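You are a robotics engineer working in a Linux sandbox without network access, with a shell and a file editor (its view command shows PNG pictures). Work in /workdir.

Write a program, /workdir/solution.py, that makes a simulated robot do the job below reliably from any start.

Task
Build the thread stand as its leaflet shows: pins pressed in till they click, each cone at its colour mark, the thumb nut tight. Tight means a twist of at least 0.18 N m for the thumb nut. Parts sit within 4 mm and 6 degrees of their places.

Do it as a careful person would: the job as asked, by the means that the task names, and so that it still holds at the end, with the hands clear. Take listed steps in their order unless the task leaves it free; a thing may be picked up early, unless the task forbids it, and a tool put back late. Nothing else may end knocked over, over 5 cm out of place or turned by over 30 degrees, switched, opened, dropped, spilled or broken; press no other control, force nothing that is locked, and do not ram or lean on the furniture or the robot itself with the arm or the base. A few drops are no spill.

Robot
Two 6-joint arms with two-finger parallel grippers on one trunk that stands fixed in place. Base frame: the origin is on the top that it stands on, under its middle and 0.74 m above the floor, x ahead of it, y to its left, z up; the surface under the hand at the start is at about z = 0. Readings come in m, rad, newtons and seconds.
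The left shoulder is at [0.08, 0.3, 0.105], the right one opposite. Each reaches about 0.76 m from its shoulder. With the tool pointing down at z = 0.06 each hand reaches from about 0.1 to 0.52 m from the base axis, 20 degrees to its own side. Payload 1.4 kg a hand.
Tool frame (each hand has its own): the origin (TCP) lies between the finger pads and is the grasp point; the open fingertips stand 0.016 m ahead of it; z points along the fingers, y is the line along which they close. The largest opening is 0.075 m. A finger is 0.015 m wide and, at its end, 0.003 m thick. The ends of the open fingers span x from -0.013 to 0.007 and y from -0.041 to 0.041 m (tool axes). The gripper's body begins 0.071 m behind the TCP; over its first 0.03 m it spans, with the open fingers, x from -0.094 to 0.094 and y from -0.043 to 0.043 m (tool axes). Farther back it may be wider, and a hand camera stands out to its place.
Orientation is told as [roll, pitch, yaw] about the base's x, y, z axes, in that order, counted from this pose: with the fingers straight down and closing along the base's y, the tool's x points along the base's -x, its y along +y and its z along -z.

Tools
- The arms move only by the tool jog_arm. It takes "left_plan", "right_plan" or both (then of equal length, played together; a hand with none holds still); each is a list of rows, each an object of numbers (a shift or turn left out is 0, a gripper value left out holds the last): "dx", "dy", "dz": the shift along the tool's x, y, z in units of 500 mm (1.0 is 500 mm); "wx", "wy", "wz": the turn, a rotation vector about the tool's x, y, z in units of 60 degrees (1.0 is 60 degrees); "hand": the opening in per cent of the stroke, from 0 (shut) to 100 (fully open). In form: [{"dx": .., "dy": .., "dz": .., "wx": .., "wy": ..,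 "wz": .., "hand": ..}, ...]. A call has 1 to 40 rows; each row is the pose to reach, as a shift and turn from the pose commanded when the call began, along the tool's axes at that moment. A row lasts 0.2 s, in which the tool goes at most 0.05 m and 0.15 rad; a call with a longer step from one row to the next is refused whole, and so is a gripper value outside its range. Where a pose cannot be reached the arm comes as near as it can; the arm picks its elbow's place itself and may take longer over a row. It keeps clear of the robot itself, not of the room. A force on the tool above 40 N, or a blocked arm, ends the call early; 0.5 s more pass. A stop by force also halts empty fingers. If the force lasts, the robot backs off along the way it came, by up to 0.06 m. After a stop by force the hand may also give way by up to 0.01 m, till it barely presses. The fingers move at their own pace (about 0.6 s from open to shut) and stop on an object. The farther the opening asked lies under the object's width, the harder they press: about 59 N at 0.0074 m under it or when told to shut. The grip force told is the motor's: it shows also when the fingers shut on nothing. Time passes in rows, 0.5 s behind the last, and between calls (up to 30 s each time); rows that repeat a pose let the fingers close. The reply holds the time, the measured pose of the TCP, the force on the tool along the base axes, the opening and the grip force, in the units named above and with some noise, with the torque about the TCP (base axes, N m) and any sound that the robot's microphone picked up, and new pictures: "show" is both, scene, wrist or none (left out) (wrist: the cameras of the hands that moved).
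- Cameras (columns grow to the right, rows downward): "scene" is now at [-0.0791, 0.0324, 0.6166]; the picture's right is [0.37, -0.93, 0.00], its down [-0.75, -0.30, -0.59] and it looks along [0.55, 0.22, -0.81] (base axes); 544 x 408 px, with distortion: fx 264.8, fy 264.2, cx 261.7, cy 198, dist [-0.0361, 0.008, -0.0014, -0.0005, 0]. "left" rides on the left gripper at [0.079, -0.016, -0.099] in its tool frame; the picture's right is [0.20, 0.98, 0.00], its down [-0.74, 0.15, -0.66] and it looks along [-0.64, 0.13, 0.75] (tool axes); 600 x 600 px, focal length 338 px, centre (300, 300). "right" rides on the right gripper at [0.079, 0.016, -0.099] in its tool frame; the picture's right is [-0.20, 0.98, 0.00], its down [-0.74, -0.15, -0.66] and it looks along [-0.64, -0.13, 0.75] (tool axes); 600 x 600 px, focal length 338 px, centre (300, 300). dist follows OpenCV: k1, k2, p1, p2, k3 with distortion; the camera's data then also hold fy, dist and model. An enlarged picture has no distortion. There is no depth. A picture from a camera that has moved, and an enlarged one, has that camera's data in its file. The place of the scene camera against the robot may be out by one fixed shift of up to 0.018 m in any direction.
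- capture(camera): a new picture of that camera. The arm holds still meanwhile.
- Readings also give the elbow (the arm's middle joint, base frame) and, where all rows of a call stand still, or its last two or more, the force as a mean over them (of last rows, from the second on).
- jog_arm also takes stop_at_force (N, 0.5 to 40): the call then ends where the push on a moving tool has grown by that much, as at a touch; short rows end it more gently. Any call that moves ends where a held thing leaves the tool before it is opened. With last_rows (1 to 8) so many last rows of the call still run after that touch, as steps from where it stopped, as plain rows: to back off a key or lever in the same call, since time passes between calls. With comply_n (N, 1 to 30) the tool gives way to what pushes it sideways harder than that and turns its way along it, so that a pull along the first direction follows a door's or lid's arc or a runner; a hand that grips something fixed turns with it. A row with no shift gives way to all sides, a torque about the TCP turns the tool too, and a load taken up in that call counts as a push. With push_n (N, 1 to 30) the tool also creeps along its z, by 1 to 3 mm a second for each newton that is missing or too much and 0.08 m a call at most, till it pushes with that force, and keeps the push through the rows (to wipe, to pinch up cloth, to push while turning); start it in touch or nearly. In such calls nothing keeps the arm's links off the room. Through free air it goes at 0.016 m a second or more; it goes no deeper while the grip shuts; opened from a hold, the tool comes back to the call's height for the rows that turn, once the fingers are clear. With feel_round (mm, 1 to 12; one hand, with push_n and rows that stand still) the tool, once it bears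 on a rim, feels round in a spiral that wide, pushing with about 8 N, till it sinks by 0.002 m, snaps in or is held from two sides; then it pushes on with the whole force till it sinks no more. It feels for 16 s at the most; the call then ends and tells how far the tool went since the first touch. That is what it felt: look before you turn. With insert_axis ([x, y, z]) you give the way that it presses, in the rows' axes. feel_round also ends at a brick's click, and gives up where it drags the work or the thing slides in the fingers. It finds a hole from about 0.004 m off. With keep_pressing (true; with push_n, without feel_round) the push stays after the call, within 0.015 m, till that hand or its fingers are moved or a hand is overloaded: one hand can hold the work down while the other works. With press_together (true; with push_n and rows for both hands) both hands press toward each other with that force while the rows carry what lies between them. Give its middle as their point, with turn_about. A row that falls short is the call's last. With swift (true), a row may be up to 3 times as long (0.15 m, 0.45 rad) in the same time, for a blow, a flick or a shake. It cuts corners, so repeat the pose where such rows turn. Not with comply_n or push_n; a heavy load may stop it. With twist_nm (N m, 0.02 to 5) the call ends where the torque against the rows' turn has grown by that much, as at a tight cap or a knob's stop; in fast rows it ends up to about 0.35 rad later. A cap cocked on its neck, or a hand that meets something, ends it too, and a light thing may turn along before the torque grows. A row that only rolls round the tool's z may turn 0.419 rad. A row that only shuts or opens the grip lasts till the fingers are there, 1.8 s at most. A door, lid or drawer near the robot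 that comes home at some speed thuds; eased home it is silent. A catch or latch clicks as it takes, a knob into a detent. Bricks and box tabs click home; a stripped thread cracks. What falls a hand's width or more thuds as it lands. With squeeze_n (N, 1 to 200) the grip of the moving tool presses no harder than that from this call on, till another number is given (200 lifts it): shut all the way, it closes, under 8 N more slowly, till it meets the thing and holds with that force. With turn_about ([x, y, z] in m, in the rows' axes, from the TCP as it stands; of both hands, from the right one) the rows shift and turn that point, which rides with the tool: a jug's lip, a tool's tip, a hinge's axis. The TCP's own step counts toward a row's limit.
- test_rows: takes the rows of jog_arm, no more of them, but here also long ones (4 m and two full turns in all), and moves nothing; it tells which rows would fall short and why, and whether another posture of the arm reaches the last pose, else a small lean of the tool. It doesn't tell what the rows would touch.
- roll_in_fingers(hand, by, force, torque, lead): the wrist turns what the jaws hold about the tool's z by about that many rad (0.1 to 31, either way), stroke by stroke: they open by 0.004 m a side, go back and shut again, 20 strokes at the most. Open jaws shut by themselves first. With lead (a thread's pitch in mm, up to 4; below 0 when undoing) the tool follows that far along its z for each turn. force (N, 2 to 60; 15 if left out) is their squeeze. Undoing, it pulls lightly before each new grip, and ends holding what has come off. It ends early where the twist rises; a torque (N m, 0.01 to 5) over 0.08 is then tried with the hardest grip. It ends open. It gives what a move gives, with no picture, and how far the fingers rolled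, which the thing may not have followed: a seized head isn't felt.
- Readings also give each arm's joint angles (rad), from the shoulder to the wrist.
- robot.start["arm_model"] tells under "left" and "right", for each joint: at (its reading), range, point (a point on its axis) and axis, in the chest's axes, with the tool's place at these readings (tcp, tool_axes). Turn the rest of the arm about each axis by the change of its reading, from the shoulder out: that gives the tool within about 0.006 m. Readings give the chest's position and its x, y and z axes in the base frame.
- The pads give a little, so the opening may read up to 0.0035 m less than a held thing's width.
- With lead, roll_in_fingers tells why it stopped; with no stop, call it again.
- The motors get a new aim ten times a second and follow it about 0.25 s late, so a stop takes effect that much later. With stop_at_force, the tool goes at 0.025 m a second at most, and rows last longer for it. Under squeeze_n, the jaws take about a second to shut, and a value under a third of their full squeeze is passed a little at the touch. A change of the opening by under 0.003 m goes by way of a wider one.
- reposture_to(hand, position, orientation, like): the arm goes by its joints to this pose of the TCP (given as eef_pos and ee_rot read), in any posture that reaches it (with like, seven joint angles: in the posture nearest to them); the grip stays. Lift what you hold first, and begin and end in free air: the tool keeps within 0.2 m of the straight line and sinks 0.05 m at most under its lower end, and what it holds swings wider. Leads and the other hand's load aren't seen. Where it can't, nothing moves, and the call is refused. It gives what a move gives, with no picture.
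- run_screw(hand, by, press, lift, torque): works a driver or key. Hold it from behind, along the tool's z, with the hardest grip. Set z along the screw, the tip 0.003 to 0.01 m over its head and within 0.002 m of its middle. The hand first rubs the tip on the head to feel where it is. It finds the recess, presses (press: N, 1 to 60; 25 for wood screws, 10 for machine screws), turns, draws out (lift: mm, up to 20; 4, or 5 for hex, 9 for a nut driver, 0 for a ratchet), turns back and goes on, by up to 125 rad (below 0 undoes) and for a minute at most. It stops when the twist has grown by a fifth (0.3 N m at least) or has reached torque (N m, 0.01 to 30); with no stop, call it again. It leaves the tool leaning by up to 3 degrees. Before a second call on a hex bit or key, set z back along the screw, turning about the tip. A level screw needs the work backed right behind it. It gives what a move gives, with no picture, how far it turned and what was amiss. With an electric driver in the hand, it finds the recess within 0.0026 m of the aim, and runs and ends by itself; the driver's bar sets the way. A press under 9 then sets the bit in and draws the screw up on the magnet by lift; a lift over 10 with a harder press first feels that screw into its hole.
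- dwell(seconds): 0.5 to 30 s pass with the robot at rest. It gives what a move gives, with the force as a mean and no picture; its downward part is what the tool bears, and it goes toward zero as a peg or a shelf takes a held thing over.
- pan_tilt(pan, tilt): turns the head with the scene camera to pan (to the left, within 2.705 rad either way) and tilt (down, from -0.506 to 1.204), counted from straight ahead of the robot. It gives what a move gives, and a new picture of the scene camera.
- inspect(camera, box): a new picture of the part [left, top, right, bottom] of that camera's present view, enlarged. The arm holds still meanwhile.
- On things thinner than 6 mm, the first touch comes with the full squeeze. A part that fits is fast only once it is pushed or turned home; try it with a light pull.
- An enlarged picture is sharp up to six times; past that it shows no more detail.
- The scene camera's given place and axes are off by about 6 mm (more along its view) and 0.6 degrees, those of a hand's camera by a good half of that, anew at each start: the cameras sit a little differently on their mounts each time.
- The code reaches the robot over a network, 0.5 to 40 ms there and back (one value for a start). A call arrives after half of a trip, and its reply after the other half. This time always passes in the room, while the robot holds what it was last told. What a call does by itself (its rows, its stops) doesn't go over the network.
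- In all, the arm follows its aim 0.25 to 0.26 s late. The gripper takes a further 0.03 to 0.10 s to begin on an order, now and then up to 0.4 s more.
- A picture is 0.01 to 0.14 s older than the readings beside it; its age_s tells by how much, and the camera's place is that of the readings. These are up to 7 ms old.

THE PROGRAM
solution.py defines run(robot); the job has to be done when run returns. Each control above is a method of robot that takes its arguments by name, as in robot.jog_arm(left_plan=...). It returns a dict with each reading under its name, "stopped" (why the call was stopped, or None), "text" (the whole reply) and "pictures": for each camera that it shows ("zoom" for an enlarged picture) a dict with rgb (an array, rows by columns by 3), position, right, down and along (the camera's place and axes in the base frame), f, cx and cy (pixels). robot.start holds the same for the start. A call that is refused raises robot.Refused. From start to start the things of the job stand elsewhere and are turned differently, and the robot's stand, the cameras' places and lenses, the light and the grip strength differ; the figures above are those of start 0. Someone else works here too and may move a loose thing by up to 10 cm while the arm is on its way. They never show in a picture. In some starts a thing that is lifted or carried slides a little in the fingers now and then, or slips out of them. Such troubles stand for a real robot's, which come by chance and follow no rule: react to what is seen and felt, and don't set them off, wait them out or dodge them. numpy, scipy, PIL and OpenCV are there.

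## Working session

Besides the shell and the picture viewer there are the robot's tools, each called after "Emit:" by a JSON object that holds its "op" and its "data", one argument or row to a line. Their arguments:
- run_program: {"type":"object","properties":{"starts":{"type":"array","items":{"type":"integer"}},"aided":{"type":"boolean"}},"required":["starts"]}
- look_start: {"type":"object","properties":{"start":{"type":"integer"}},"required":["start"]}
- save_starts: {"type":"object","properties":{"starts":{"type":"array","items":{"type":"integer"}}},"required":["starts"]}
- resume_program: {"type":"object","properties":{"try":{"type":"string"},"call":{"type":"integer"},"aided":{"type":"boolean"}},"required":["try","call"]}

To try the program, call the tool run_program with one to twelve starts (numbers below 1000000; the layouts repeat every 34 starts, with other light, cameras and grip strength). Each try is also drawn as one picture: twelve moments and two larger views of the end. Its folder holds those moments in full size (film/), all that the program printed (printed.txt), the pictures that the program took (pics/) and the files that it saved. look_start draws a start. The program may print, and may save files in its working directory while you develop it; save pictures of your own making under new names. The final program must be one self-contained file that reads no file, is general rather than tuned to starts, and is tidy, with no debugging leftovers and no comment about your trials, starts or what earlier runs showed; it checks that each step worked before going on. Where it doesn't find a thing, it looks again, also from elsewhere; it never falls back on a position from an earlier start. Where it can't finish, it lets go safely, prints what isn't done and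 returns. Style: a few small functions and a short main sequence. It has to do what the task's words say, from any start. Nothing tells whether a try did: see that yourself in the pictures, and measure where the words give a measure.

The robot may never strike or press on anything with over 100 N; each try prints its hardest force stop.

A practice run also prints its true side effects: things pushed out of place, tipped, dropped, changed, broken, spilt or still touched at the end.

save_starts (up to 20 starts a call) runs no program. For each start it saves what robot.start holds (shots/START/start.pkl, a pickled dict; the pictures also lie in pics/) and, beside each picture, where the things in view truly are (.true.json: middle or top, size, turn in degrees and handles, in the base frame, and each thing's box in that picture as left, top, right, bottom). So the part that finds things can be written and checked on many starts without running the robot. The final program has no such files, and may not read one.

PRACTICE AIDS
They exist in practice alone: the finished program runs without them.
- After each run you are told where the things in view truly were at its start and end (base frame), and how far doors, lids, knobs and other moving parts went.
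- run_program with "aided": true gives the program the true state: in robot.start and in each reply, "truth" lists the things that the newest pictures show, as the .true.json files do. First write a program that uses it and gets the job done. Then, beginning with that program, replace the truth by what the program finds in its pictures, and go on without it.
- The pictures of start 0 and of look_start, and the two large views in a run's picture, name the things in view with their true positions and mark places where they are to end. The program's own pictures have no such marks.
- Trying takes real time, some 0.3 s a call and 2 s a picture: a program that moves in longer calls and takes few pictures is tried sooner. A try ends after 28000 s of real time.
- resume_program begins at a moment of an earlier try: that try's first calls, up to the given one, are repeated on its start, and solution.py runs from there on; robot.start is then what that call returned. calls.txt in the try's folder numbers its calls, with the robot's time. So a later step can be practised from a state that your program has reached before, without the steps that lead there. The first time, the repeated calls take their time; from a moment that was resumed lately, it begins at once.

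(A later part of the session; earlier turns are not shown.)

```bash
cd /workdir; cat src/30_belief.py src/35_vision.py src/40_world.py
```

```text
# ---------------------------------------------------------------- what is known, and how well

LOCAL_ERROR = np.array([2.5, 1.5, 1.5, 2.5, 3, 2.5]) * 1e-3
HEAD_ERROR = np.array([0.3, 0.3, 0.3, 1.5, 1.5, 1.5]) * 1e-3
HOME = np.array([0, 0.43, 1.33, 1.38, 0, 0])


def spread(sigmas, frame=np.eye(4)):
    """Covariance of a pose error whose sigmas (mm and degrees) are given in another frame."""
    R = frame[:3, :3]
    lever = np.cross(frame[:3, 3], R.T).T
    A = np.block([[R, lever], [np.zeros((3, 3)), R]]) * sigmas * np.repeat([MM, DEG], 3)
    return A @ A.T


class Belief:
    """Kalman filter over six-vectors: the errors of the arms, of the cameras and of the parts' poses."""

    def __init__(self):
        self.x, self.P, self.slots = np.zeros(0), np.zeros((0, 0)), {}
        self.last_seen_from = {}
        for hand in SIDE:
            self.reset((hand, "zero"), np.diag([.008, .008, .008, .07, .05, .05]) ** 2)
            self.reset((hand, "sag"), np.diag([1e-5, 5e-4, .001, .003, .008, .005]) ** 2, [0, 7e-4, .0012, .005, .012, 0])
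            self.reset((hand, "foot"), spread([2, 2, 2.5, 0.4, 0.5, 0.3]), [0, 0, 0, 0, -0.01, 0])
            self.reset((hand, "local"), np.diag(LOCAL_ERROR) ** 2)
            self.reset((hand, "mount"), spread([2.5, 2.5, 5, 0.25, 0.25, 0.25]))
        self.reset(("scene", "shift"), spread([11, 11, 11, 0.01, 0.01, 0.01]))
        self.reset(("scene", "mount"), spread([4, 4, 8, 0.5, 0.5, 0.5]))
        self.reset(("scene", "local"), np.diag(HEAD_ERROR) ** 2)

    def __getitem__(self, key):
        return self.x[self.slots[key]]

    def reset(self, key, covariance, mean=0):
        if key not in self.slots:
            self.slots[key] = len(self.x) + np.arange(6)
            self.x, self.P = np.pad(self.x, (0, 6)), np.pad(self.P, (0, 6))
        self.fade(key, 0, covariance)
        self.x[self.slots[key]] = mean

    def fade(self, key, kept, covariance):
        """Keeps only a share of what is known about a six-vector and adds new doubt."""
        at = self.slots[key]
        self.x[at] *= kept
        self.P[:, at] *= kept
        self.P[at] *= np.reshape(kept, (-1, 1))
        self.P[np.ix_(at, at)] += covariance

    def doubt(self, part, sigmas, frame=np.eye(4)):
        self.fade(part, 1, spread(sigmas, frame))

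    def put(self, part, anchor, sigmas, parent=None, frame=np.eye(4)):
        part.parent, part.anchor = parent, anchor
        self.reset(part, spread(sigmas, frame))

    def rebase(self, part):
        """Takes a part's estimated error into its anchor."""
        at, move = self.slots[part], nudge(self[part])
        back = np.kron(np.eye(2), move[:3, :3].T)
        part.anchor, self.x[at] = part.anchor @ move, 0
        self.P[at] = back @ self.P[at]
        self.P[:, at] = self.P[:, at] @ back.T

    def moved_to(self, camera, state):
        """An arm or the head has moved, so a share of its small local error is new."""
        step = abs(state - self.last_seen_from.get(camera, state))
        if camera not in self.last_seen_from or step.max() > 0.0025:
            self.last_seen_from[camera] = state
            kept = 0 if camera == "scene" else np.exp(-(step + 0.005) / 0.1)
            sigmas = HEAD_ERROR if camera == "scene" else LOCAL_ERROR
            self.fade((camera, "local"), kept, np.diag(sigmas ** 2 * (1 - kept ** 2)))

    def joint_error(self, hand, q):
        return self[hand, "zero"] + self[hand, "sag"] * weight_torques(*chain(hand, q)) + self[hand, "local"]

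    def footing(self, hand):
        """Where the arm's foot truly stands, against where its readings put it."""
        error = nudge(self[hand, "foot"])
        at_home = forward(hand, [HOME, HOME + self.joint_error(hand, HOME) - self[hand, "local"]])[:, :3, 3]
        return shifted(error, at_home[0] - error[:3, :3] @ at_home[1])

    def tool(self, hand, q):
        """True tool poses for motor angles."""
        return self.footing(hand) @ forward(hand, q + self.joint_error(hand, q))

    def motors(self, hand, T):
        """Motor angles for true tool poses."""
        true = inverse(hand, inv(self.footing(hand)) @ T)
        return true - self.joint_error(hand, true - self[hand, "zero"])

    def own(self, part):
        """The part's pose in its parent's frame."""
        return part.anchor @ nudge(self[part])

    def where(self, part, joints):
        if part.parent is None:
            return self.own(part)
        if part.parent in SIDE:
            return self.tool(part.parent, joints[part.parent]) @ self.own(part)
        return self.where(part.parent, joints) @ self.own(part)

    def camera(self, view):
        if view.name == "scene":
            return nudge(self["scene", "shift"]) @ view.told @ nudge(self["scene", "mount"] + self["scene", "local"])
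        return self.tool(view.name, view.joints[view.name]) @ view.mount @ nudge(self[view.name, "mount"])

    def concerning(self, owner):
        """Indices of all that bears on the pose of a part, a hand or a camera."""
        if owner is None:
            return []
        if isinstance(owner, Part):
            return list(self.slots[owner]) + self.concerning(owner.parent)
        return [i for key, at in self.slots.items() if isinstance(key, tuple) and key[0] == owner for i in at]

    def linearise(self, predict, *owners):
        """A predicted pose and how it changes, in its own frame, with the state."""
        T, H = predict(), np.zeros((6, len(self.x)))
        at = sorted({i for owner in owners for i in self.concerning(owner)})
        nearby = []
        for i in at:
            self.x[i] += 1e-6
            nearby.append(predict())
            self.x[i] -= 1e-6
        H[:, at] = six(inv(T) @ np.array(nearby)).T / 1e-6
        return T, H

    def update(self, H, error, information):
        """Takes in a measured pose error with its information matrix."""
        cross = self.P @ H.T
        gain = cross @ np.linalg.solve(np.eye(len(H)) + information @ H @ cross, information)
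        self.x += gain @ error
        self.P -= gain @ cross.T
        self.P = (self.P + self.P.T) / 2


# ---------------------------------------------------------------- measuring in pictures

Fit = namedtuple("Fit", "error information share pose")


def told_pose(picture):
    left, _, right = np.linalg.svd(np.transpose([picture["right"], picture["down"], picture["along"]]))
    return pose(picture["position"], left @ right)


def sample(image, pixels):
    """Values of an image between its pixels."""
    flat = (pixels.reshape(-1, 2) - 0.5).astype("f4")
    grid = np.pad(flat, ((0, 1024 - len(flat) % 1024), (0, 0))).reshape(-1, 1024, 2)
    values = cv2.remap(image, grid, None, cv2.INTER_LINEAR, borderMode=cv2.BORDER_REPLICATE)
    return values.reshape((-1,) + image.shape[2:])[:len(flat)].reshape(pixels.shape[:-1] + image.shape[2:])


class View:
    """A picture without distortion, with the state of the robot when it was taken."""

    def __init__(self, name, picture, joints, widths, mount=None):
        self.name, self.rgb, self.told, self.mount = name, picture["rgb"], told_pose(picture), mount
        self.f, self.centre = picture["f"], np.array([picture["cx"], picture["cy"]])
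        self.size = np.array(self.rgb.shape[1::-1])
        self.joints, self.widths, self.blurred = dict(joints), dict(widths), {}
        if name in SIDE:
            self.joints[name] = inverse(name, self.told @ inv(mount))

    @cached_property
    def hsv(self):
        """Hue, saturation and brightness, with the pale table as white."""
        smooth = cv2.GaussianBlur(self.rgb.astype("f4"), (0, 0), 1) + 1
        some = smooth[::6, ::6].reshape(-1, 3)
        pale = some[(some.min(1) > 0.7 * some.max(1)) & (some[:, 1] > 0.55 * np.percentile(some[:, 1], 95))]
        return cv2.cvtColor(smooth / np.median(pale if len(pale) > 100 else some[:, 1:2], axis=0), cv2.COLOR_RGB2HSV)

    def pixels(self, points):
        """Pixels of points given in the camera's frame."""
        return points[..., :2] / np.maximum(points[..., 2:], 1e-3) * self.f + self.centre

    def shows(self, pixels, border=3):
        return ((pixels > border) & (pixels < self.size - border)).all(-1)

    def at(self, image, pixels):
        columns, rows = np.clip(pixels, 0, self.size - 1).astype(int).T
        return image[rows, columns]

    def colours(self, pixels):
        return self.at(self.hsv, pixels)

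    def tones(self, blur=0.7):
        """Log red, green and blue and the saturation, after a blur."""
        blur = 0.7 * 1.4 ** round(np.log(blur / 0.7) / np.log(1.4))
        if blur not in self.blurred:
            logs = np.log(cv2.GaussianBlur(self.rgb.astype("f4"), (0, 0), blur) + 15)
            self.blurred[blur] = np.dstack([logs, np.ptp(logs, axis=2)])
        return self.blurred[blur]


def traced(view, T, rows):
    """Pixels of edge points and their unit normals, which point to the edges' inside."""
    pixels, along, inward = (view.pixels(carry(T, rows[:, :3] + 1e-4 * d)) for d in (0, rows[:, 3:6], rows[:, 6:9]))
    normals = unit(along - pixels)[..., ::-1] * [1, -1]
    return pixels, normals * np.where(((inward - pixels) * normals).sum(-1, keepdims=True) < 0, -1, 1)


def contrast(view, pixels, normals, shades, reach):
    """How much (0 to 1) the places pixels[i, :] look like edge i, and the tones inside and outside."""
    across = (reach * normals[:, None]).astype("f4")
    inside, outside = (sample(view.tones(0.7 * reach), pixels + side * across) for side in (1, -1))
    step, unsigned = inside - outside, ~shades.any(1)
    strength = np.maximum((step @ shades[:, :, None].astype("f4"))[..., 0], 0)
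    strength[unsigned] = 0.45 * norm(step[unsigned, :, :3], axis=-1)
    return strength / (strength + 0.06), inside, outside


def pixel_rates(view, T, points):
    """Change of the points' pixels with the six-vector of the pose error."""
    moved = view.pixels(carry(T @ nudge(np.eye(6) * 1e-6), points))
    return np.moveaxis(moved - view.pixels(carry(T, points)), 0, -1) / 1e-6


def edge_scores(view, rows, normals, poses, reach):
    """How well the edges lie on the picture's, for each of many poses."""
    pixels = view.pixels(carry(poses, rows[:, :3])).swapaxes(0, 1).astype("f4")
    looks = contrast(view, pixels, normals, rows[:, 9:], reach)[0]
    return np.where(view.shows(pixels), looks, 0.2).mean(0)


def rough_fit(view, rows, T, covariance):
    """Tries many likely pose errors, from coarse to fine, and gives the one whose edges match best."""
    rows = rows[np.unique(np.linspace(0, len(rows) - 1, 100).astype(int))]
    normals = traced(view, T, rows)[1]
    root = np.linalg.cholesky(covariance)
    rates = np.einsum("ni,nij->nj", normals, pixel_rates(view, T, rows[:, :3]))
    _, sigmas, axes = np.linalg.svd(rates @ root / np.sqrt(len(rows)), full_matrices=False)
    step = 1.5
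    while np.maximum(5 * sigmas / step, 1).prod() > 1200:
        step *= 1.15
    random = np.random.default_rng(0)
    tries = 1.25 * random.normal(size=(int(100 + 2.5 * np.maximum(5 * sigmas / step, 1).prod()), 6))
    while True:
        scores = edge_scores(view, rows, normals, T @ nudge(tries @ axes @ root.T), max(1.2, 0.9 * step))
        best = tries[np.argsort(0.004 * (tries ** 2).sum(1) - scores)[:25]]
        if step < 1.2:
            return root @ axes.T @ best[0]
        children = np.repeat(best, 16, axis=0) + random.normal(size=(400, 6)) * np.minimum(0.45 * step / sigmas, 0.4)
        tries, step = np.vstack([best, children]), 0.65 * step


def nearest_edges(view, pixels, normals, shades, reach, grain):
    """For each edge point, how far along its normal the picture's edge lies and how clear it is."""
    steps = np.linspace(-reach, reach, 2 * int(min(reach * 2, 24)) + 1)
    looks, inside, outside = contrast(view, pixels[:, None] + steps[:, None] * normals[:, None], normals, shades, grain)
    steep = norm(np.exp(inside[..., :3]) - np.exp(outside[..., :3]), axis=-1)
    peaks = (steep[:, 1:-1] >= steep[:, :-2]) & (steep[:, 1:-1] > steep[:, 2:])
    merit = looks[:, 1:-1] * peaks
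    best, each = (merit * np.exp(-0.7 * (steps[1:-1] / reach) ** 2)).argmax(1), np.arange(len(pixels))
    before, at, after = (steep[each, best + k] for k in range(3))
    fraction = np.clip(0.5 * (after - before) / np.maximum(2 * at - before - after, 1e-6), -1, 1)
    return steps[best + 1] + fraction * (steps[1] - steps[0]), merit[each, best]


def fit_edges(view, edges_at, T, covariance):
    """Fits a thing's edges, expected at T in the camera's frame, to a picture.

    Gives the pose error, its information matrix and the share of the edges that were found; None if too few show.
    """
    rows = edges_at(T)
    if len(rows) < 10:
        return None
    covariance = covariance + 1e-12 * np.eye(6)
    error = rough_fit(view, rows, T, covariance)
    per_mm = view.f * MM / np.median(carry(T, rows[:, :3])[:, 2])
    grain, swell = np.clip(0.2 * per_mm, 1, 1.6), 0.0
    prior = np.pad(inv(covariance), (0, 1))
    prior[6, 6] = 1 / (0.3 ** 2 + (0.08 * per_mm) ** 2)
    for count, reach in enumerate(grain * np.array([6, 5, 4, 3, 3, 3])):
        now = T @ nudge(error)
        rows = edges_at(now) if count in (0, 3) else rows
        if len(rows) < 10:
            return None
        pixels, normals = traced(view, now, rows)
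        offsets, clear = nearest_edges(view, pixels, normals, rows[:, 9:], reach, grain)
        A = np.c_[np.einsum("ni,nij->nj", normals, pixel_rates(view, now, rows[:, :3])), np.ones(len(rows))]
        sigma = np.hypot(0.3, 0.06 * per_mm) * np.sqrt(1 + len(rows) / 25)
        aim, state = offsets + A[:, :6] @ error, np.r_[error, swell]
        for _ in range(3):
            weights = np.clip(2.5 * clear - 0.4, 0, 1) / (1 + ((aim - A @ state) / (0.4 * reach)) ** 2) ** 2 / sigma ** 2
            information, pull = A.T * weights @ A, A.T * weights @ aim
            state = np.linalg.solve(information + prior, pull)
        error, swell = state[:6], state[6]
    share = np.mean((clear > 0.25) & (abs(aim - A @ state) < 1.1 * grain))
    tied = information[6, :6] / (information + prior)[6, 6]
    information, pull = information[:6, :6] - np.outer(tied, information[6, :6]), pull[:6] - tied * pull[6]
    return Fit(np.linalg.lstsq(information, pull, rcond=1e-9)[0], information, share, T @ nudge(error))


# ---------------------------------------------------------------- the work place as the robot knows it

SHELF = block((430, 1500), (-1500, 1500), (590, 900))
POLE = [frustum(0, 62, 25, 55), block((-110, 35), (-45, 45), (0, 480)), placed(frustum(480, 90, 720, 90), pose((-0.09, 0, 0)))]
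LEAFLET = wrapped([(160, 80, 0), (160, 600, 0), (355, 80, 270), (355, 600, 270), (400, 80, 0)],
                  [(-1, 0, 0.72), (0, 1, 0), (0, -1, 0), UP, -UP, (1, 0, 0)])
FEET = {hand: [placed(frustum(0, 42, 75, 42), pose(shoulder(hand) * [1, 1, 0])),
               placed(frustum(75, 56, 138, 52), pose(shoulder(hand) * [1, 1, 0])),
               placed(block((-37, 37), (-101, 101), (0, 8)), pose(shoulder(hand) * [1, 1, 0]))] for hand in SIDE}


def read_pose(reply, hand):
    return pose(reply[hand + "_eef_pos"], Rotation.from_euler("xyz", reply[hand + "_ee_rot"]).as_matrix() @ DOWN)


class World:
    """The robot's readings, the parts that have been found, and the pictures that tell where they are."""

    def __init__(self, robot):
        self.robot, self.belief = robot, Belief()
        self.kit = [Part(kind) for kind in ("base", "rack", "board", "mast", "bar")] + [Part("cone", colour) for colour in THREAD]
        self.kit += [Part(kind) for kind in ("holder", "dish", "pin") for _ in HOLES] + [Part("nut")]
        self.base, self.parts, self.joints, self.widths = self.kit[0], [], {}, {}
        self.note(robot.start)
        self.pictures = dict(robot.start["pictures"])
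        self.mounts = {hand: inv(read_pose(robot.start, hand)) @ told_pose(self.pictures[hand]) for hand in SIDE}
        self.arms = {hand: Arm(self, hand) for hand in SIDE}

    def note(self, reply):
        for hand in SIDE:
            self.joints[hand] = inverse(hand, read_pose(reply, hand))
            self.widths[hand] = reply[hand + "_grip_width"]
        return reply

    def where(self, part):
        return self.belief.where(part, self.joints)

    def middle(self, part):
        return point(self.where(part), part.middle)

    def tool(self, hand):
        return self.belief.tool(hand, self.joints[hand])

    def all(self, kind):
        return [part for part in self.parts if part.kind == kind]

    def add(self, part, anchor, sigmas, parent=None):
        """Enters a part anew, with the doubt (mm and degrees, along the parent's axes) about its middle."""
        self.belief.put(part, anchor, sigmas, parent, pose(part.middle, anchor[:3, :3].T))
        part.astray = part.fitted = False
        if part not in self.parts:
            self.parts.append(part)
        return part

    def lose(self, part):
        if part in self.parts:
            self.parts.remove(part)

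    def solids(self, *but):
        """The furniture, the arms' feet, the leaflet and the parts, but for some parts and hands."""
        feet = [solid for hand in SIDE if hand not in but for solid in FEET[hand]]
        leaflet = [placed(LEAFLET, self.where(rack)) for rack in self.all("rack")]
        parts = [placed(part.solids, self.where(part)) for part in self.parts if part not in but]
        return np.concatenate([[SHELF] + POLE + feet + leaflet] + parts)

    def view(self, name, picture):
        return View(name, picture, self.joints, self.widths, self.mounts.get(name))

    def in_sight(self, view, *but):
        """A test that tells which points of the room a view shows."""
        camera = self.belief.camera(view)
        hands = [placed(hand_solids(view.widths[hand]), self.belief.tool(hand, view.joints[hand])) for hand in SIDE]
        solids = np.concatenate([self.solids(*but)[1 + len(POLE):]] + hands)
        arms = [self.balls(hand, view.joints[hand]) for hand in SIDE if hand != view.name]
        bulky = np.r_[:len(LINK_RADII), -len(CAMERA_BALLS):0]

        def test(points):
            eye = camera[:3, 3]
            seen = view.shows(view.pixels(carry(inv(camera), points)))
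            seen[seen] = ~hidden(eye, points[seen] + 0.003 * unit(eye - points[seen]), solids, 0.0006)
            for centres, radii in arms:
                seen[seen] = sight_gap(eye, points[seen], centres[bulky], 0.85 * radii[bulky]) > 0
            return seen
        return test

    def balls(self, hand, q, width=None, load=None):
        """Balls that fill an arm where it truly is at these motor angles."""
        width = self.widths[hand] if width is None else width
        centres, radii = arm_balls(hand, q + self.belief.joint_error(hand, q), width, load)
        return carry(self.belief.footing(hand), centres), radii

    def take_in(self, view, predict, owner, edges_at, least_share, floor, stray=None):
        """Fits edges to a view and, if enough of them are found, lets the filter take in the result.

        With stray, the covariance of a move that the owner may have made, a clearly better fit farther off wins.
        """
        self.belief.moved_to(view.name, view.joints.get(view.name, view.told[:3, 3]))
        T, H = self.belief.linearise(predict, view.name, owner)
        covariance = H @ self.belief.P @ H.T + floor
        fit = fit_edges(view, edges_at, T, covariance)
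        if fit is None:
            return None
        if stray is not None and fit.share < 0.92:
            own = H[:, self.belief.slots[owner]]
            wide = fit_edges(view, edges_at, T, covariance + own @ stray @ own.T)
            if wide and wide.share > max(fit.share + 0.08, least_share):
                self.belief.fade(owner, 1, stray)
                fit = wide
        if fit.share >= least_share:
            self.belief.update(H, fit.error, np.linalg.solve(np.eye(6) + fit.information @ floor, fit.information))
        return fit.share

    def measure(self, view, part, stray=None, least_share=0.5):
        """Measures a part in a view. Gives the share of its edges that were found, or None if it is out of sight."""
        self.belief.rebase(part)
        in_sight, expected = self.in_sight(view, part), self.belief.where(part, view.joints)

        def edges_at(T):
            rows = part.edges(inv(T)[:3, 3])
            return rows[in_sight(carry(expected, rows[:, :3])) & view.shows(view.pixels(carry(T, rows[:, :3])))]

        return self.take_in(view, lambda: inv(self.belief.camera(view)) @ self.belief.where(part, view.joints), part,
                            edges_at, least_share, spread([0.15, 0.15, 0.15, 0.1, 0.1, 0.1], pose(part.middle)), stray)

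    def measure_fingers(self, view):
        """The open fingers show how the camera sits on its hand."""
        return self.take_in(view, lambda: inv(view.mount @ nudge(self.belief[view.name, "mount"])), None,
                            lambda T: finger_edges(view.widths[view.name]), 0.65, spread([0.9, 0.5, 0.9, 0.4, 0.4, 0.4]))

    def camera(self, name):
        if name in SIDE:
            return self.tool(name) @ self.mounts[name] @ nudge(self.belief[name, "mount"])
        return self.belief.camera(self.view(name, self.pictures[name]))

    def turn_head(self, place):
        way = place - self.camera("scene")[:3, 3]
        slope = np.clip(np.arctan2(-way[2], norm(way[:2])), 0.3, 1.15)
        self.pictures["scene"] = self.robot.pan_tilt(pan=float(heading(way)), tilt=float(slope))["pictures"]["scene"]

    def look(self, name, place=None, radius=0.07):
        """A new view of a camera: its whole picture, or an enlarged one of what lies round a place."""
        if place is None:
            return self.view(name, self.robot.capture(camera=name)["pictures"][name])
        if name == "scene" and unit(point(inv(self.camera(name)), place))[2] < np.cos(0.35):
            self.turn_head(place)
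        whole, local = self.view(name, self.pictures[name]), point(inv(self.camera(name)), place)
        half = whole.size / 2 * np.clip(2 * whole.f * radius / max(local[2], 0.01) / whole.size[1], 1 / 6, 1)
        middle = np.clip(whole.pixels(local), half, whole.size - half)
        box = np.r_[middle - half, middle + half].round().astype(int).tolist()
        return self.view(name, self.robot.inspect(camera=name, box=box)["pictures"]["zoom"])
```

```bash
cd /workdir; cat src/45_arm.py src/50_grips.py
```

```text
# ---------------------------------------------------------------- moving an arm

FRICTION = np.array([7.5, 19, 21, 23, 17, 16]) * 1e-3
RUN_UP = np.array([12, 12, 12, 20, 20, 20]) * 1e-3
STIFFNESS = np.array([80, 80, 80, 10, 10, 10])
TUCKED = np.array([0, -0.6, 2.0, 1.42, 0, 0])
RAISED = np.array([0, 0.3, 0.85, 1.3, 0, 0])
PARKED = {hand: np.array([-0.5 * side, -0.7, 1.62, 0.5, 0, 1.5 * side]) for hand, side in SIDE.items()}
LINKS, FINGERS = len(LINK_RADII), 2 * len(FINGER_BALLS)
PADDING = np.repeat([0.012, 0, 0.004], [LINKS, FINGERS, len(BODY_BALLS) + len(CAMERA_BALLS)])


def ball_gaps(centres, radii, others, other_radii):
    squares = (centres ** 2).sum(-1)[..., None] + (others ** 2).sum(-1)[..., None, :]
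    squares -= 2 * centres @ np.swapaxes(others, -1, -2)
    return (np.sqrt(np.maximum(squares, 0)) - radii[:, None] - other_radii).min((-1, -2))


def clearance(world, hand, q, solids, width=None, load=None):
    """For many motor angles, how far the arm and its load keep from the solids, the table and the arm itself."""
    centres, radii = world.balls(hand, q, width, load)
    radii[:len(PADDING)] += PADDING
    outer, outer_radii = centres[:, 4:], radii[4:]
    gaps = np.minimum(distance(outer, np.concatenate([solids, FEET[hand]])), outer[..., 2]) - outer_radii
    own = ball_gaps(centres[:, LINKS:], radii[LINKS:], centres[:, :7], LINK_RADII[:7])
    return np.minimum(gaps.min(-1), own)


def row_lengths(hand, path):
    """The steps of a path of joint angles, as shares of the longest row."""
    poses = forward(hand, path)
    steps = six(inv(poses[:-1]) @ poses[1:])
    return np.max([norm(steps[:, :3], axis=1) / 0.05, norm(steps[:, 3:], axis=1) / 0.15,
                   abs(np.diff(path, axis=0)).max(1) / 0.2], axis=0)


def subdivided(path, counts):
    counts = np.broadcast_to(counts, len(path) - 1)
    return np.vstack([path[:1]] + [np.linspace(a, b, n + 1)[1:] for a, b, n in zip(path, path[1:], counts)])


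def timed(hand, path, speed):
    """Joint angles row by row along a path, at a share of the top speed, with a soft start and end."""
    path = subdivided(np.array(path), 12)
    times = np.r_[0, np.cumsum(row_lengths(hand, path) / speed + 1e-9)]
    ticks = np.arange(int(min(times[-1] + 2.6, 2 * times[-1] + 1)))
    gone = np.r_[0, np.cumsum(np.minimum(np.minimum(ticks + 0.9, ticks[::-1] + 0.4) / 2, 1))]
    return np.transpose([np.interp(gone / gone[-1] * times[-1], times, joint) for joint in path.T])


def route(world, hand, start, goal, gaps):
    """Motor angles on a short free way from start to goal, by a road map whose roads are tested as they are needed."""
    ends = np.array([start, goal])
    end_gaps = gaps(ends)

    def free(a, b):
        path = np.linspace(a, b, int(3 * row_lengths(hand, np.linspace(a, b, 6)).sum()) + 4)
        eased = np.minimum(end_gaps - 0.002, 0.5 * end_gaps) + 0.03 * abs(path[:, None] - ends).max(-1)
        needed = np.minimum(eased.min(1), 0.022)
        return (leeway(path).min() > min(0.03, leeway(ends).min() - 0.01)
                and all((gaps(path[k::3]) > needed[k::3]).all() for k in range(3)))

    if free(start, goal):
        return ends
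    random = np.random.default_rng(0)
    raised = shifted(forward(hand, np.repeat(ends, 150, axis=0)), random.normal(0.05 * UP, 0.035, (300, 3)))
    middles = np.linspace(start, goal, 300) + random.normal(size=(300, 6)) * [0.3, 0.3, 0.3, 0.4, 0.3, 0.4]
    middles[:, 1:4] += random.random((300, 1)) * ([-0.1, 1.5, 0.9] - middles[:, 1:4])
    stops = np.vstack([inverse(hand, raised @ nudge(random.normal(size=(300, 6)) * np.repeat([0, 0.2], 3))), middles])
    stops = stops[leeway(stops) > 0.06]
    stops = np.vstack([ends, random.permutation(stops[gaps(stops) > 0.026])[:110]])
    costs = norm((stops[:, None] - stops) * [1.5, 1.5, 1.2, 1, 1, 1], axis=-1) ** 1.15 + 0.15
    tested = set()
    for _ in range(700):
        before, way = dijkstra(costs, indices=1, return_predecessors=True)[1], [0]
        while way[-1] > 1 or len(way) == 1:
            way.append(before[way[-1]])
        if way[-1] < 0:
            break
        for a, b in zip(way, way[1:]):
            if (a, b) not in tested and not free(stops[a], stops[b]):
                costs[a, b] = costs[b, a] = np.inf
                break
            tested.add((a, b))
        else:
            return stops[way]
    raise Failed(f"no free way for the {hand} arm")


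class Arm:
    """One arm. Its joints trail their command by their friction, so the command leads by what was last needed."""

    def __init__(self, world, hand):
        self.world, self.robot, self.hand = world, world.robot, hand
        self.command, self.leads = self.q.copy(), {-1: -FRICTION, 1: FRICTION}
        self.heard = ""

    @property
    def q(self):
        return self.world.joints[self.hand]

    @property
    def tool(self):
        return self.world.tool(self.hand)

    @property
    def width(self):
        return self.world.widths[self.hand]

    @property
    def load(self):
        return next((part for part in self.world.parts if part.parent == self.hand), None)

    def jog(self, rows, **options):
        try:
            reply = self.world.note(self.robot.jog_arm(**{self.hand + "_plan": rows}, **options))
        except self.robot.Refused as refusal:
            self.relax()
            raise Failed(f"a move of the {self.hand} arm was refused: {refusal}") from refusal
        self.heard += str(reply.get("heard") or "")
        return reply

    def relax(self):
        """Makes the present pose the commanded one."""
        T = forward(self.hand, self.q)
        self.command = self.q.copy()
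        try:
            angles = Rotation.from_matrix(T[:3, :3] @ DOWN).as_euler("xyz")
            self.world.note(self.robot.reposture_to(hand=self.hand, position=T[:3, 3].tolist(), orientation=angles.tolist()))
        except self.robot.Refused:
            pass

    def play(self, commands, **options):
        """Sends joint angles as rows, and fails where the arm is stopped or falls short."""
        path = np.vstack([self.command, np.clip(commands, LOWEST, HIGHEST)])
        path = subdivided(path, (row_lengths(self.hand, path) / 0.95).astype(int) + 1)[1:]
        for piece in np.array_split(path, (len(path) - 1) // 40 + 1):
            steps = six(inv(forward(self.hand, self.command)) @ forward(self.hand, piece)) / np.repeat([0.5, 60 * DEG], 3)
            reply = self.jog([dict(zip(("dx", "dy", "dz", "wx", "wy", "wz"), step)) for step in steps.tolist()], **options)
            self.command = piece[-1]
            if reply["stopped"] or any("reach" in key for key in reply):
                self.relax()
                raise Stopped(f"the {self.hand} arm was stopped: {reply['stopped'] or 'out of reach'}")

    def follow(self, *legs, learn=True, force=np.zeros(3), **options):
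        """Follows legs (motor angles, speed) in one go. Each joint's command leads the way in which it last went."""
        path = [self.q]
        for stops, speed in legs:
            path += list(timed(self.hand, [path[-1], *stops], speed)[1:])
        ways, turned, commands = np.zeros(6, int), path[0], []
        for before, q in zip(path, path[1:]):
            turning = (abs(q - before) > 2e-4) & (np.sign(q - before) != ways)
            ways, turned = np.where(turning, np.sign(q - before), ways), np.where(turning, before, turned)
            lead = (self.leads[1] * (1 + ways) + self.leads[-1] * (1 - ways)) / 2 + self.bend(q, force, TIP)
            commands += [before + lead, q + lead] if turning.any() and abs(q - before).max() < 0.03 else [q + lead]
        self.play(commands, **options)
        for way in (-1, 1) if learn else ():
            lead = way * np.clip(way * (self.command - self.q), 0.2 * FRICTION, 2.3 * FRICTION)
            trust = np.clip(norm((forward(self.hand, path[-1]) - forward(self.hand, self.q))[:3, 3]) / 0.003, 0.5, 1)
            self.leads[way] = self.leads[way] + trust * (way * (path[-1] - turned) > 0.008) * (lead - self.leads[way])

    def motors(self, T):
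        q = self.world.belief.motors(self.hand, T)
        if leeway(q).min() < 0:
            raise Failed(f"out of the {self.hand} arm's reach")
        return q

    def slide(self, T, speed=0.25, **options):
        """Takes the tool straight to a pose."""
        self.follow((self.motors(between(self.tool, T, np.linspace(0, 1, 7)[1:])), speed), **options)

    def approach(self, start, T, speed=0.06, **options):
        """Goes straight from start to T, after a run-up that leaves every joint on a known side of its friction."""
        path = self.motors(between(start, T, np.linspace(0, 1, 7)))
        back = path[0] - np.where(path[1] - path[0] > -3e-4, RUN_UP, -RUN_UP)
        self.follow(([back], 0.2), (path[:1], 0.06), (path[1:], speed), **options)

    def miss(self, T, tip=(0, 0, 0)):
        return point(T, tip) - point(self.tool, tip)

    def travel(self, goal, opening=None):
        """Goes to motor angles round all that is in the way."""
        world, other, part = self.world, OTHER[self.hand], self.load
        solids, other_arm = world.solids(self.hand, part), world.balls(other, world.joints[other])
        load = part and np.c_[carry(world.belief.own(part), part.balls[:, :3]), part.balls[:, 3]]
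        bulky = np.r_[:LINKS, LINKS:len(other_arm[1]):4, -1]

        def gaps(q):
            apart = ball_gaps(*world.balls(self.hand, q, None, load), other_arm[0][bulky], other_arm[1][bulky] + 0.02)
            return np.minimum(apart, clearance(world, self.hand, q, solids, None, load))

        if abs(goal - self.q).max() > 0.03:
            self.follow((route(world, self.hand, self.q, goal, gaps)[1:], 0.65 if part else 0.85), learn=False)
        if opening is not None and abs(opening - self.width) > 0.003:
            self.open(opening)

    def open(self, width):
        self.jog([{"hand": float(min(100 * width / STROKE, 100))}])

    def shut(self, force):
        self.jog([{"hand": 0}], squeeze_n=force)

    def withdraw(self, gap):
        """Opens the fingers by a gap and draws them back."""
        self.relax()
        self.open(self.width + 0.002 + gap)
        path = self.world.belief.motors(self.hand, between(self.tool, backed(self.tool), np.linspace(0, 1, 7)))
        self.follow((np.clip(path, LOWEST, HIGHEST), 0.2), learn=False)

    def bend(self, q, force, tip):
        """How far the commands must lead for a force at a point of the tool's frame."""
        true = q + self.world.belief.joint_error(self.hand, q)
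        return jacobian(self.hand, true).T @ np.r_[force, np.cross(forward(self.hand, true)[:3, :3] @ tip, force)] / STIFFNESS

    def push(self, T, force, tip, shakes=4):
        """Holds the tool at a pose and pushes with a force at a point of its frame, shaking the friction off."""
        aim = self.motors(T) + self.bend(self.motors(T), force, tip)
        shaking = np.outer((-1) ** np.arange(shakes), FRICTION * [1, 1, -1, 1, -1, 1]).repeat(2, axis=0)
        self.play(np.vstack([np.linspace(self.command, aim, 3 + int(norm(force) / 5))[1:], aim + shaking, aim]))


def use(world, hand):
    """An arm, after the other has gone out of its way."""
    other = world.arms[OTHER[hand]]
    if not other.load:
        other.travel(PARKED[other.hand])
    return world.arms[hand]


def park(world):
    for hand in sorted(SIDE, key=lambda hand: -world.tool(hand)[2, 3]):
        world.arms[hand].travel(PARKED[hand])


# ---------------------------------------------------------------- choosing how to hold a part

TIP, PAD = np.array([-0.001, 0, 0.01]), np.array([-0.002, 0, 0.004])
Grip = namedtuple("Grip", "pose width cost taken", defaults=[False])


def grips(place, leans, best_lean, width, cost=0.0, axes=np.eye(3), pad=TIP):
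    """Tool poses in a part's frame, with the pads about a place (mm) and the fingers leaning by these degrees."""
    return [Grip(pose(np.multiply(place, MM), axes @ turn(1, -lean * DEG) @ DOWN) @ pose(-pad), width * MM,
                 cost + min(((lean - best_lean) / 45) ** 2, 2)) for lean in leans]


def all_round(step):
    return [*range(-180, -60, 20), *range(-60, 61, step), *range(80, 180, 20)]


GRIPS = {
    "pin": grips(68 * UP, range(-30, 76, 10), 25, 8, pad=PAD) + grips(40 * UP, all_round(30), 25, 8, 3),
    "dish": grips(11.5 * UP, all_round(12), 25, 58),
    "holder": grips(9.5 * UP, all_round(12), 20, 34.5),
    "cone": grips(80 * UP, range(-84, 85, 12), 25, 40) + grips(50 * UP, all_round(15), 0, 44, 0.6),
    "mast": [grip for width, axes in ((12, np.eye(3)), (16, turn(2, np.pi / 2)))
             for height, cost, pad in ((170, 0, PAD), (140, 0.2, PAD), (95, 1, TIP))
             for grip in grips(height * UP, range(-108, 109, 12), 50, width, cost, axes, pad)],
    "bar": [grip for x, cost in ((0, 0), (-35, 0.3), (-70, 1.5), (70, 2.5))
            for grip in grips((x, 0, 3), range(-32, 49, 8), 25, 18, cost)]
           + [grip for x, cost in ((28, 0), (-60, 1.5)) for side in (1, -1)
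              for grip in grips((x, 0, 4), range(-30, 31, 15), 0, 8, cost, turn(0, side * np.pi / 2), PAD)],
    "nut": grips(11.5 * UP, all_round(15) + [22, 38, 70], 30, 28),
}
SPINS = {"mast": 2, "bar": 2}
SQUEEZE = {"pin": 200, "dish": 25, "holder": 30, "cone": 30, "mast": 200, "bar": 200, "nut": 200}
TAKING_GAP, NARROW_GAP, LEAVING_GAP, LIFT, BACK_OFF = 0.024, 0.009, 0.014, 0.035, 0.045


def backed(T, length=BACK_OFF):
    """The tool drawn back from a grip."""
    return shifted(T, length * unit(0.35 * (UP - T[..., 2:3, 1] * T[..., :3, 1]) - T[..., :3, 2]))


def spins(part, count=24):
    """The turns about its axis that leave a part looking the same."""
    count = SPINS.get(part.kind, count)
    return spin(np.arange(count) * 2 * np.pi / count)


def posture_costs(q, least_room=0.045):
    """What it costs to go through a few postures (first axis), for many such runs."""
    room = leeway(q).min(0)
    return np.where(room > least_room, 0.04 / np.maximum(room - 0.02, 0.01) + (q[0, ..., 4:] ** 2) @ [0.4, 0.12], np.inf)


def hold_costs(world, part, hand, tools, grip, gap, rise, solids, watched=None):
    """What each of these tool poses costs: the fingers, opened by a gap, must get in or out, and the part must rise."""
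    q = world.belief.motors(hand, np.array([tools, backed(tools, BACK_OFF / 2), backed(tools),
                                            shifted(tools, UP * rise / 2), shifted(tools, UP * rise)]))
    least_room, least_gap = (0.015, -0.003) if grip.taken else (0.06, 0.0005)
    costs = posture_costs(q, least_room)
    at = np.flatnonzero(np.isfinite(costs))
    if len(at):
        with_part = np.concatenate([solids, placed(part.solids, tools[0] @ inv(grip.pose))])
        opened = clearance(world, hand, q[:3, at].reshape(-1, 6), with_part, min(grip.width + gap, STROKE))
        risen = clearance(world, hand, q[3:, at].reshape(-1, 6), solids, grip.width)
        gaps = np.r_[opened, risen].reshape(5, -1)
        costs[at] += np.where(gaps.min(0) > least_gap, grip.cost + (0.002 / np.maximum(gaps, 0.001)).sum(0), np.inf)
        if watched is not None:
            centres, radii = world.balls(hand, q[4, at], grip.width)
            costs[at] += 0.8 * (sight_gap(world.camera("scene")[:3, 3], watched[None], centres, radii)[:, 0] < 0.006)
    return costs


def choices(world, part, hand, anew=False):
    """The grip that a hand has on a part, or those with which it may take it anew."""
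    if part.parent == hand and not anew:
        return [Grip(inv(world.belief.own(part)), world.widths[hand] + 0.002, 0, True)]
    return GRIPS[part.kind]


def ways_to_hold(world, part, hand, T, gap, rise, watched=None, anew=False):
    """For each grip of a part that is at T, or turned in a way that looks the same: the least cost and its tool pose."""
    turned, solids, ways = T @ spins(part), world.solids(hand, part), []
    for grip in choices(world, part, hand, anew):
        costs = hold_costs(world, part, hand, turned @ grip.pose, grip, gap, rise, solids, watched)
        ways.append((costs.min(), turned[costs.argmin()] @ grip.pose))
    return [np.array(column) for column in zip(*ways)]
```

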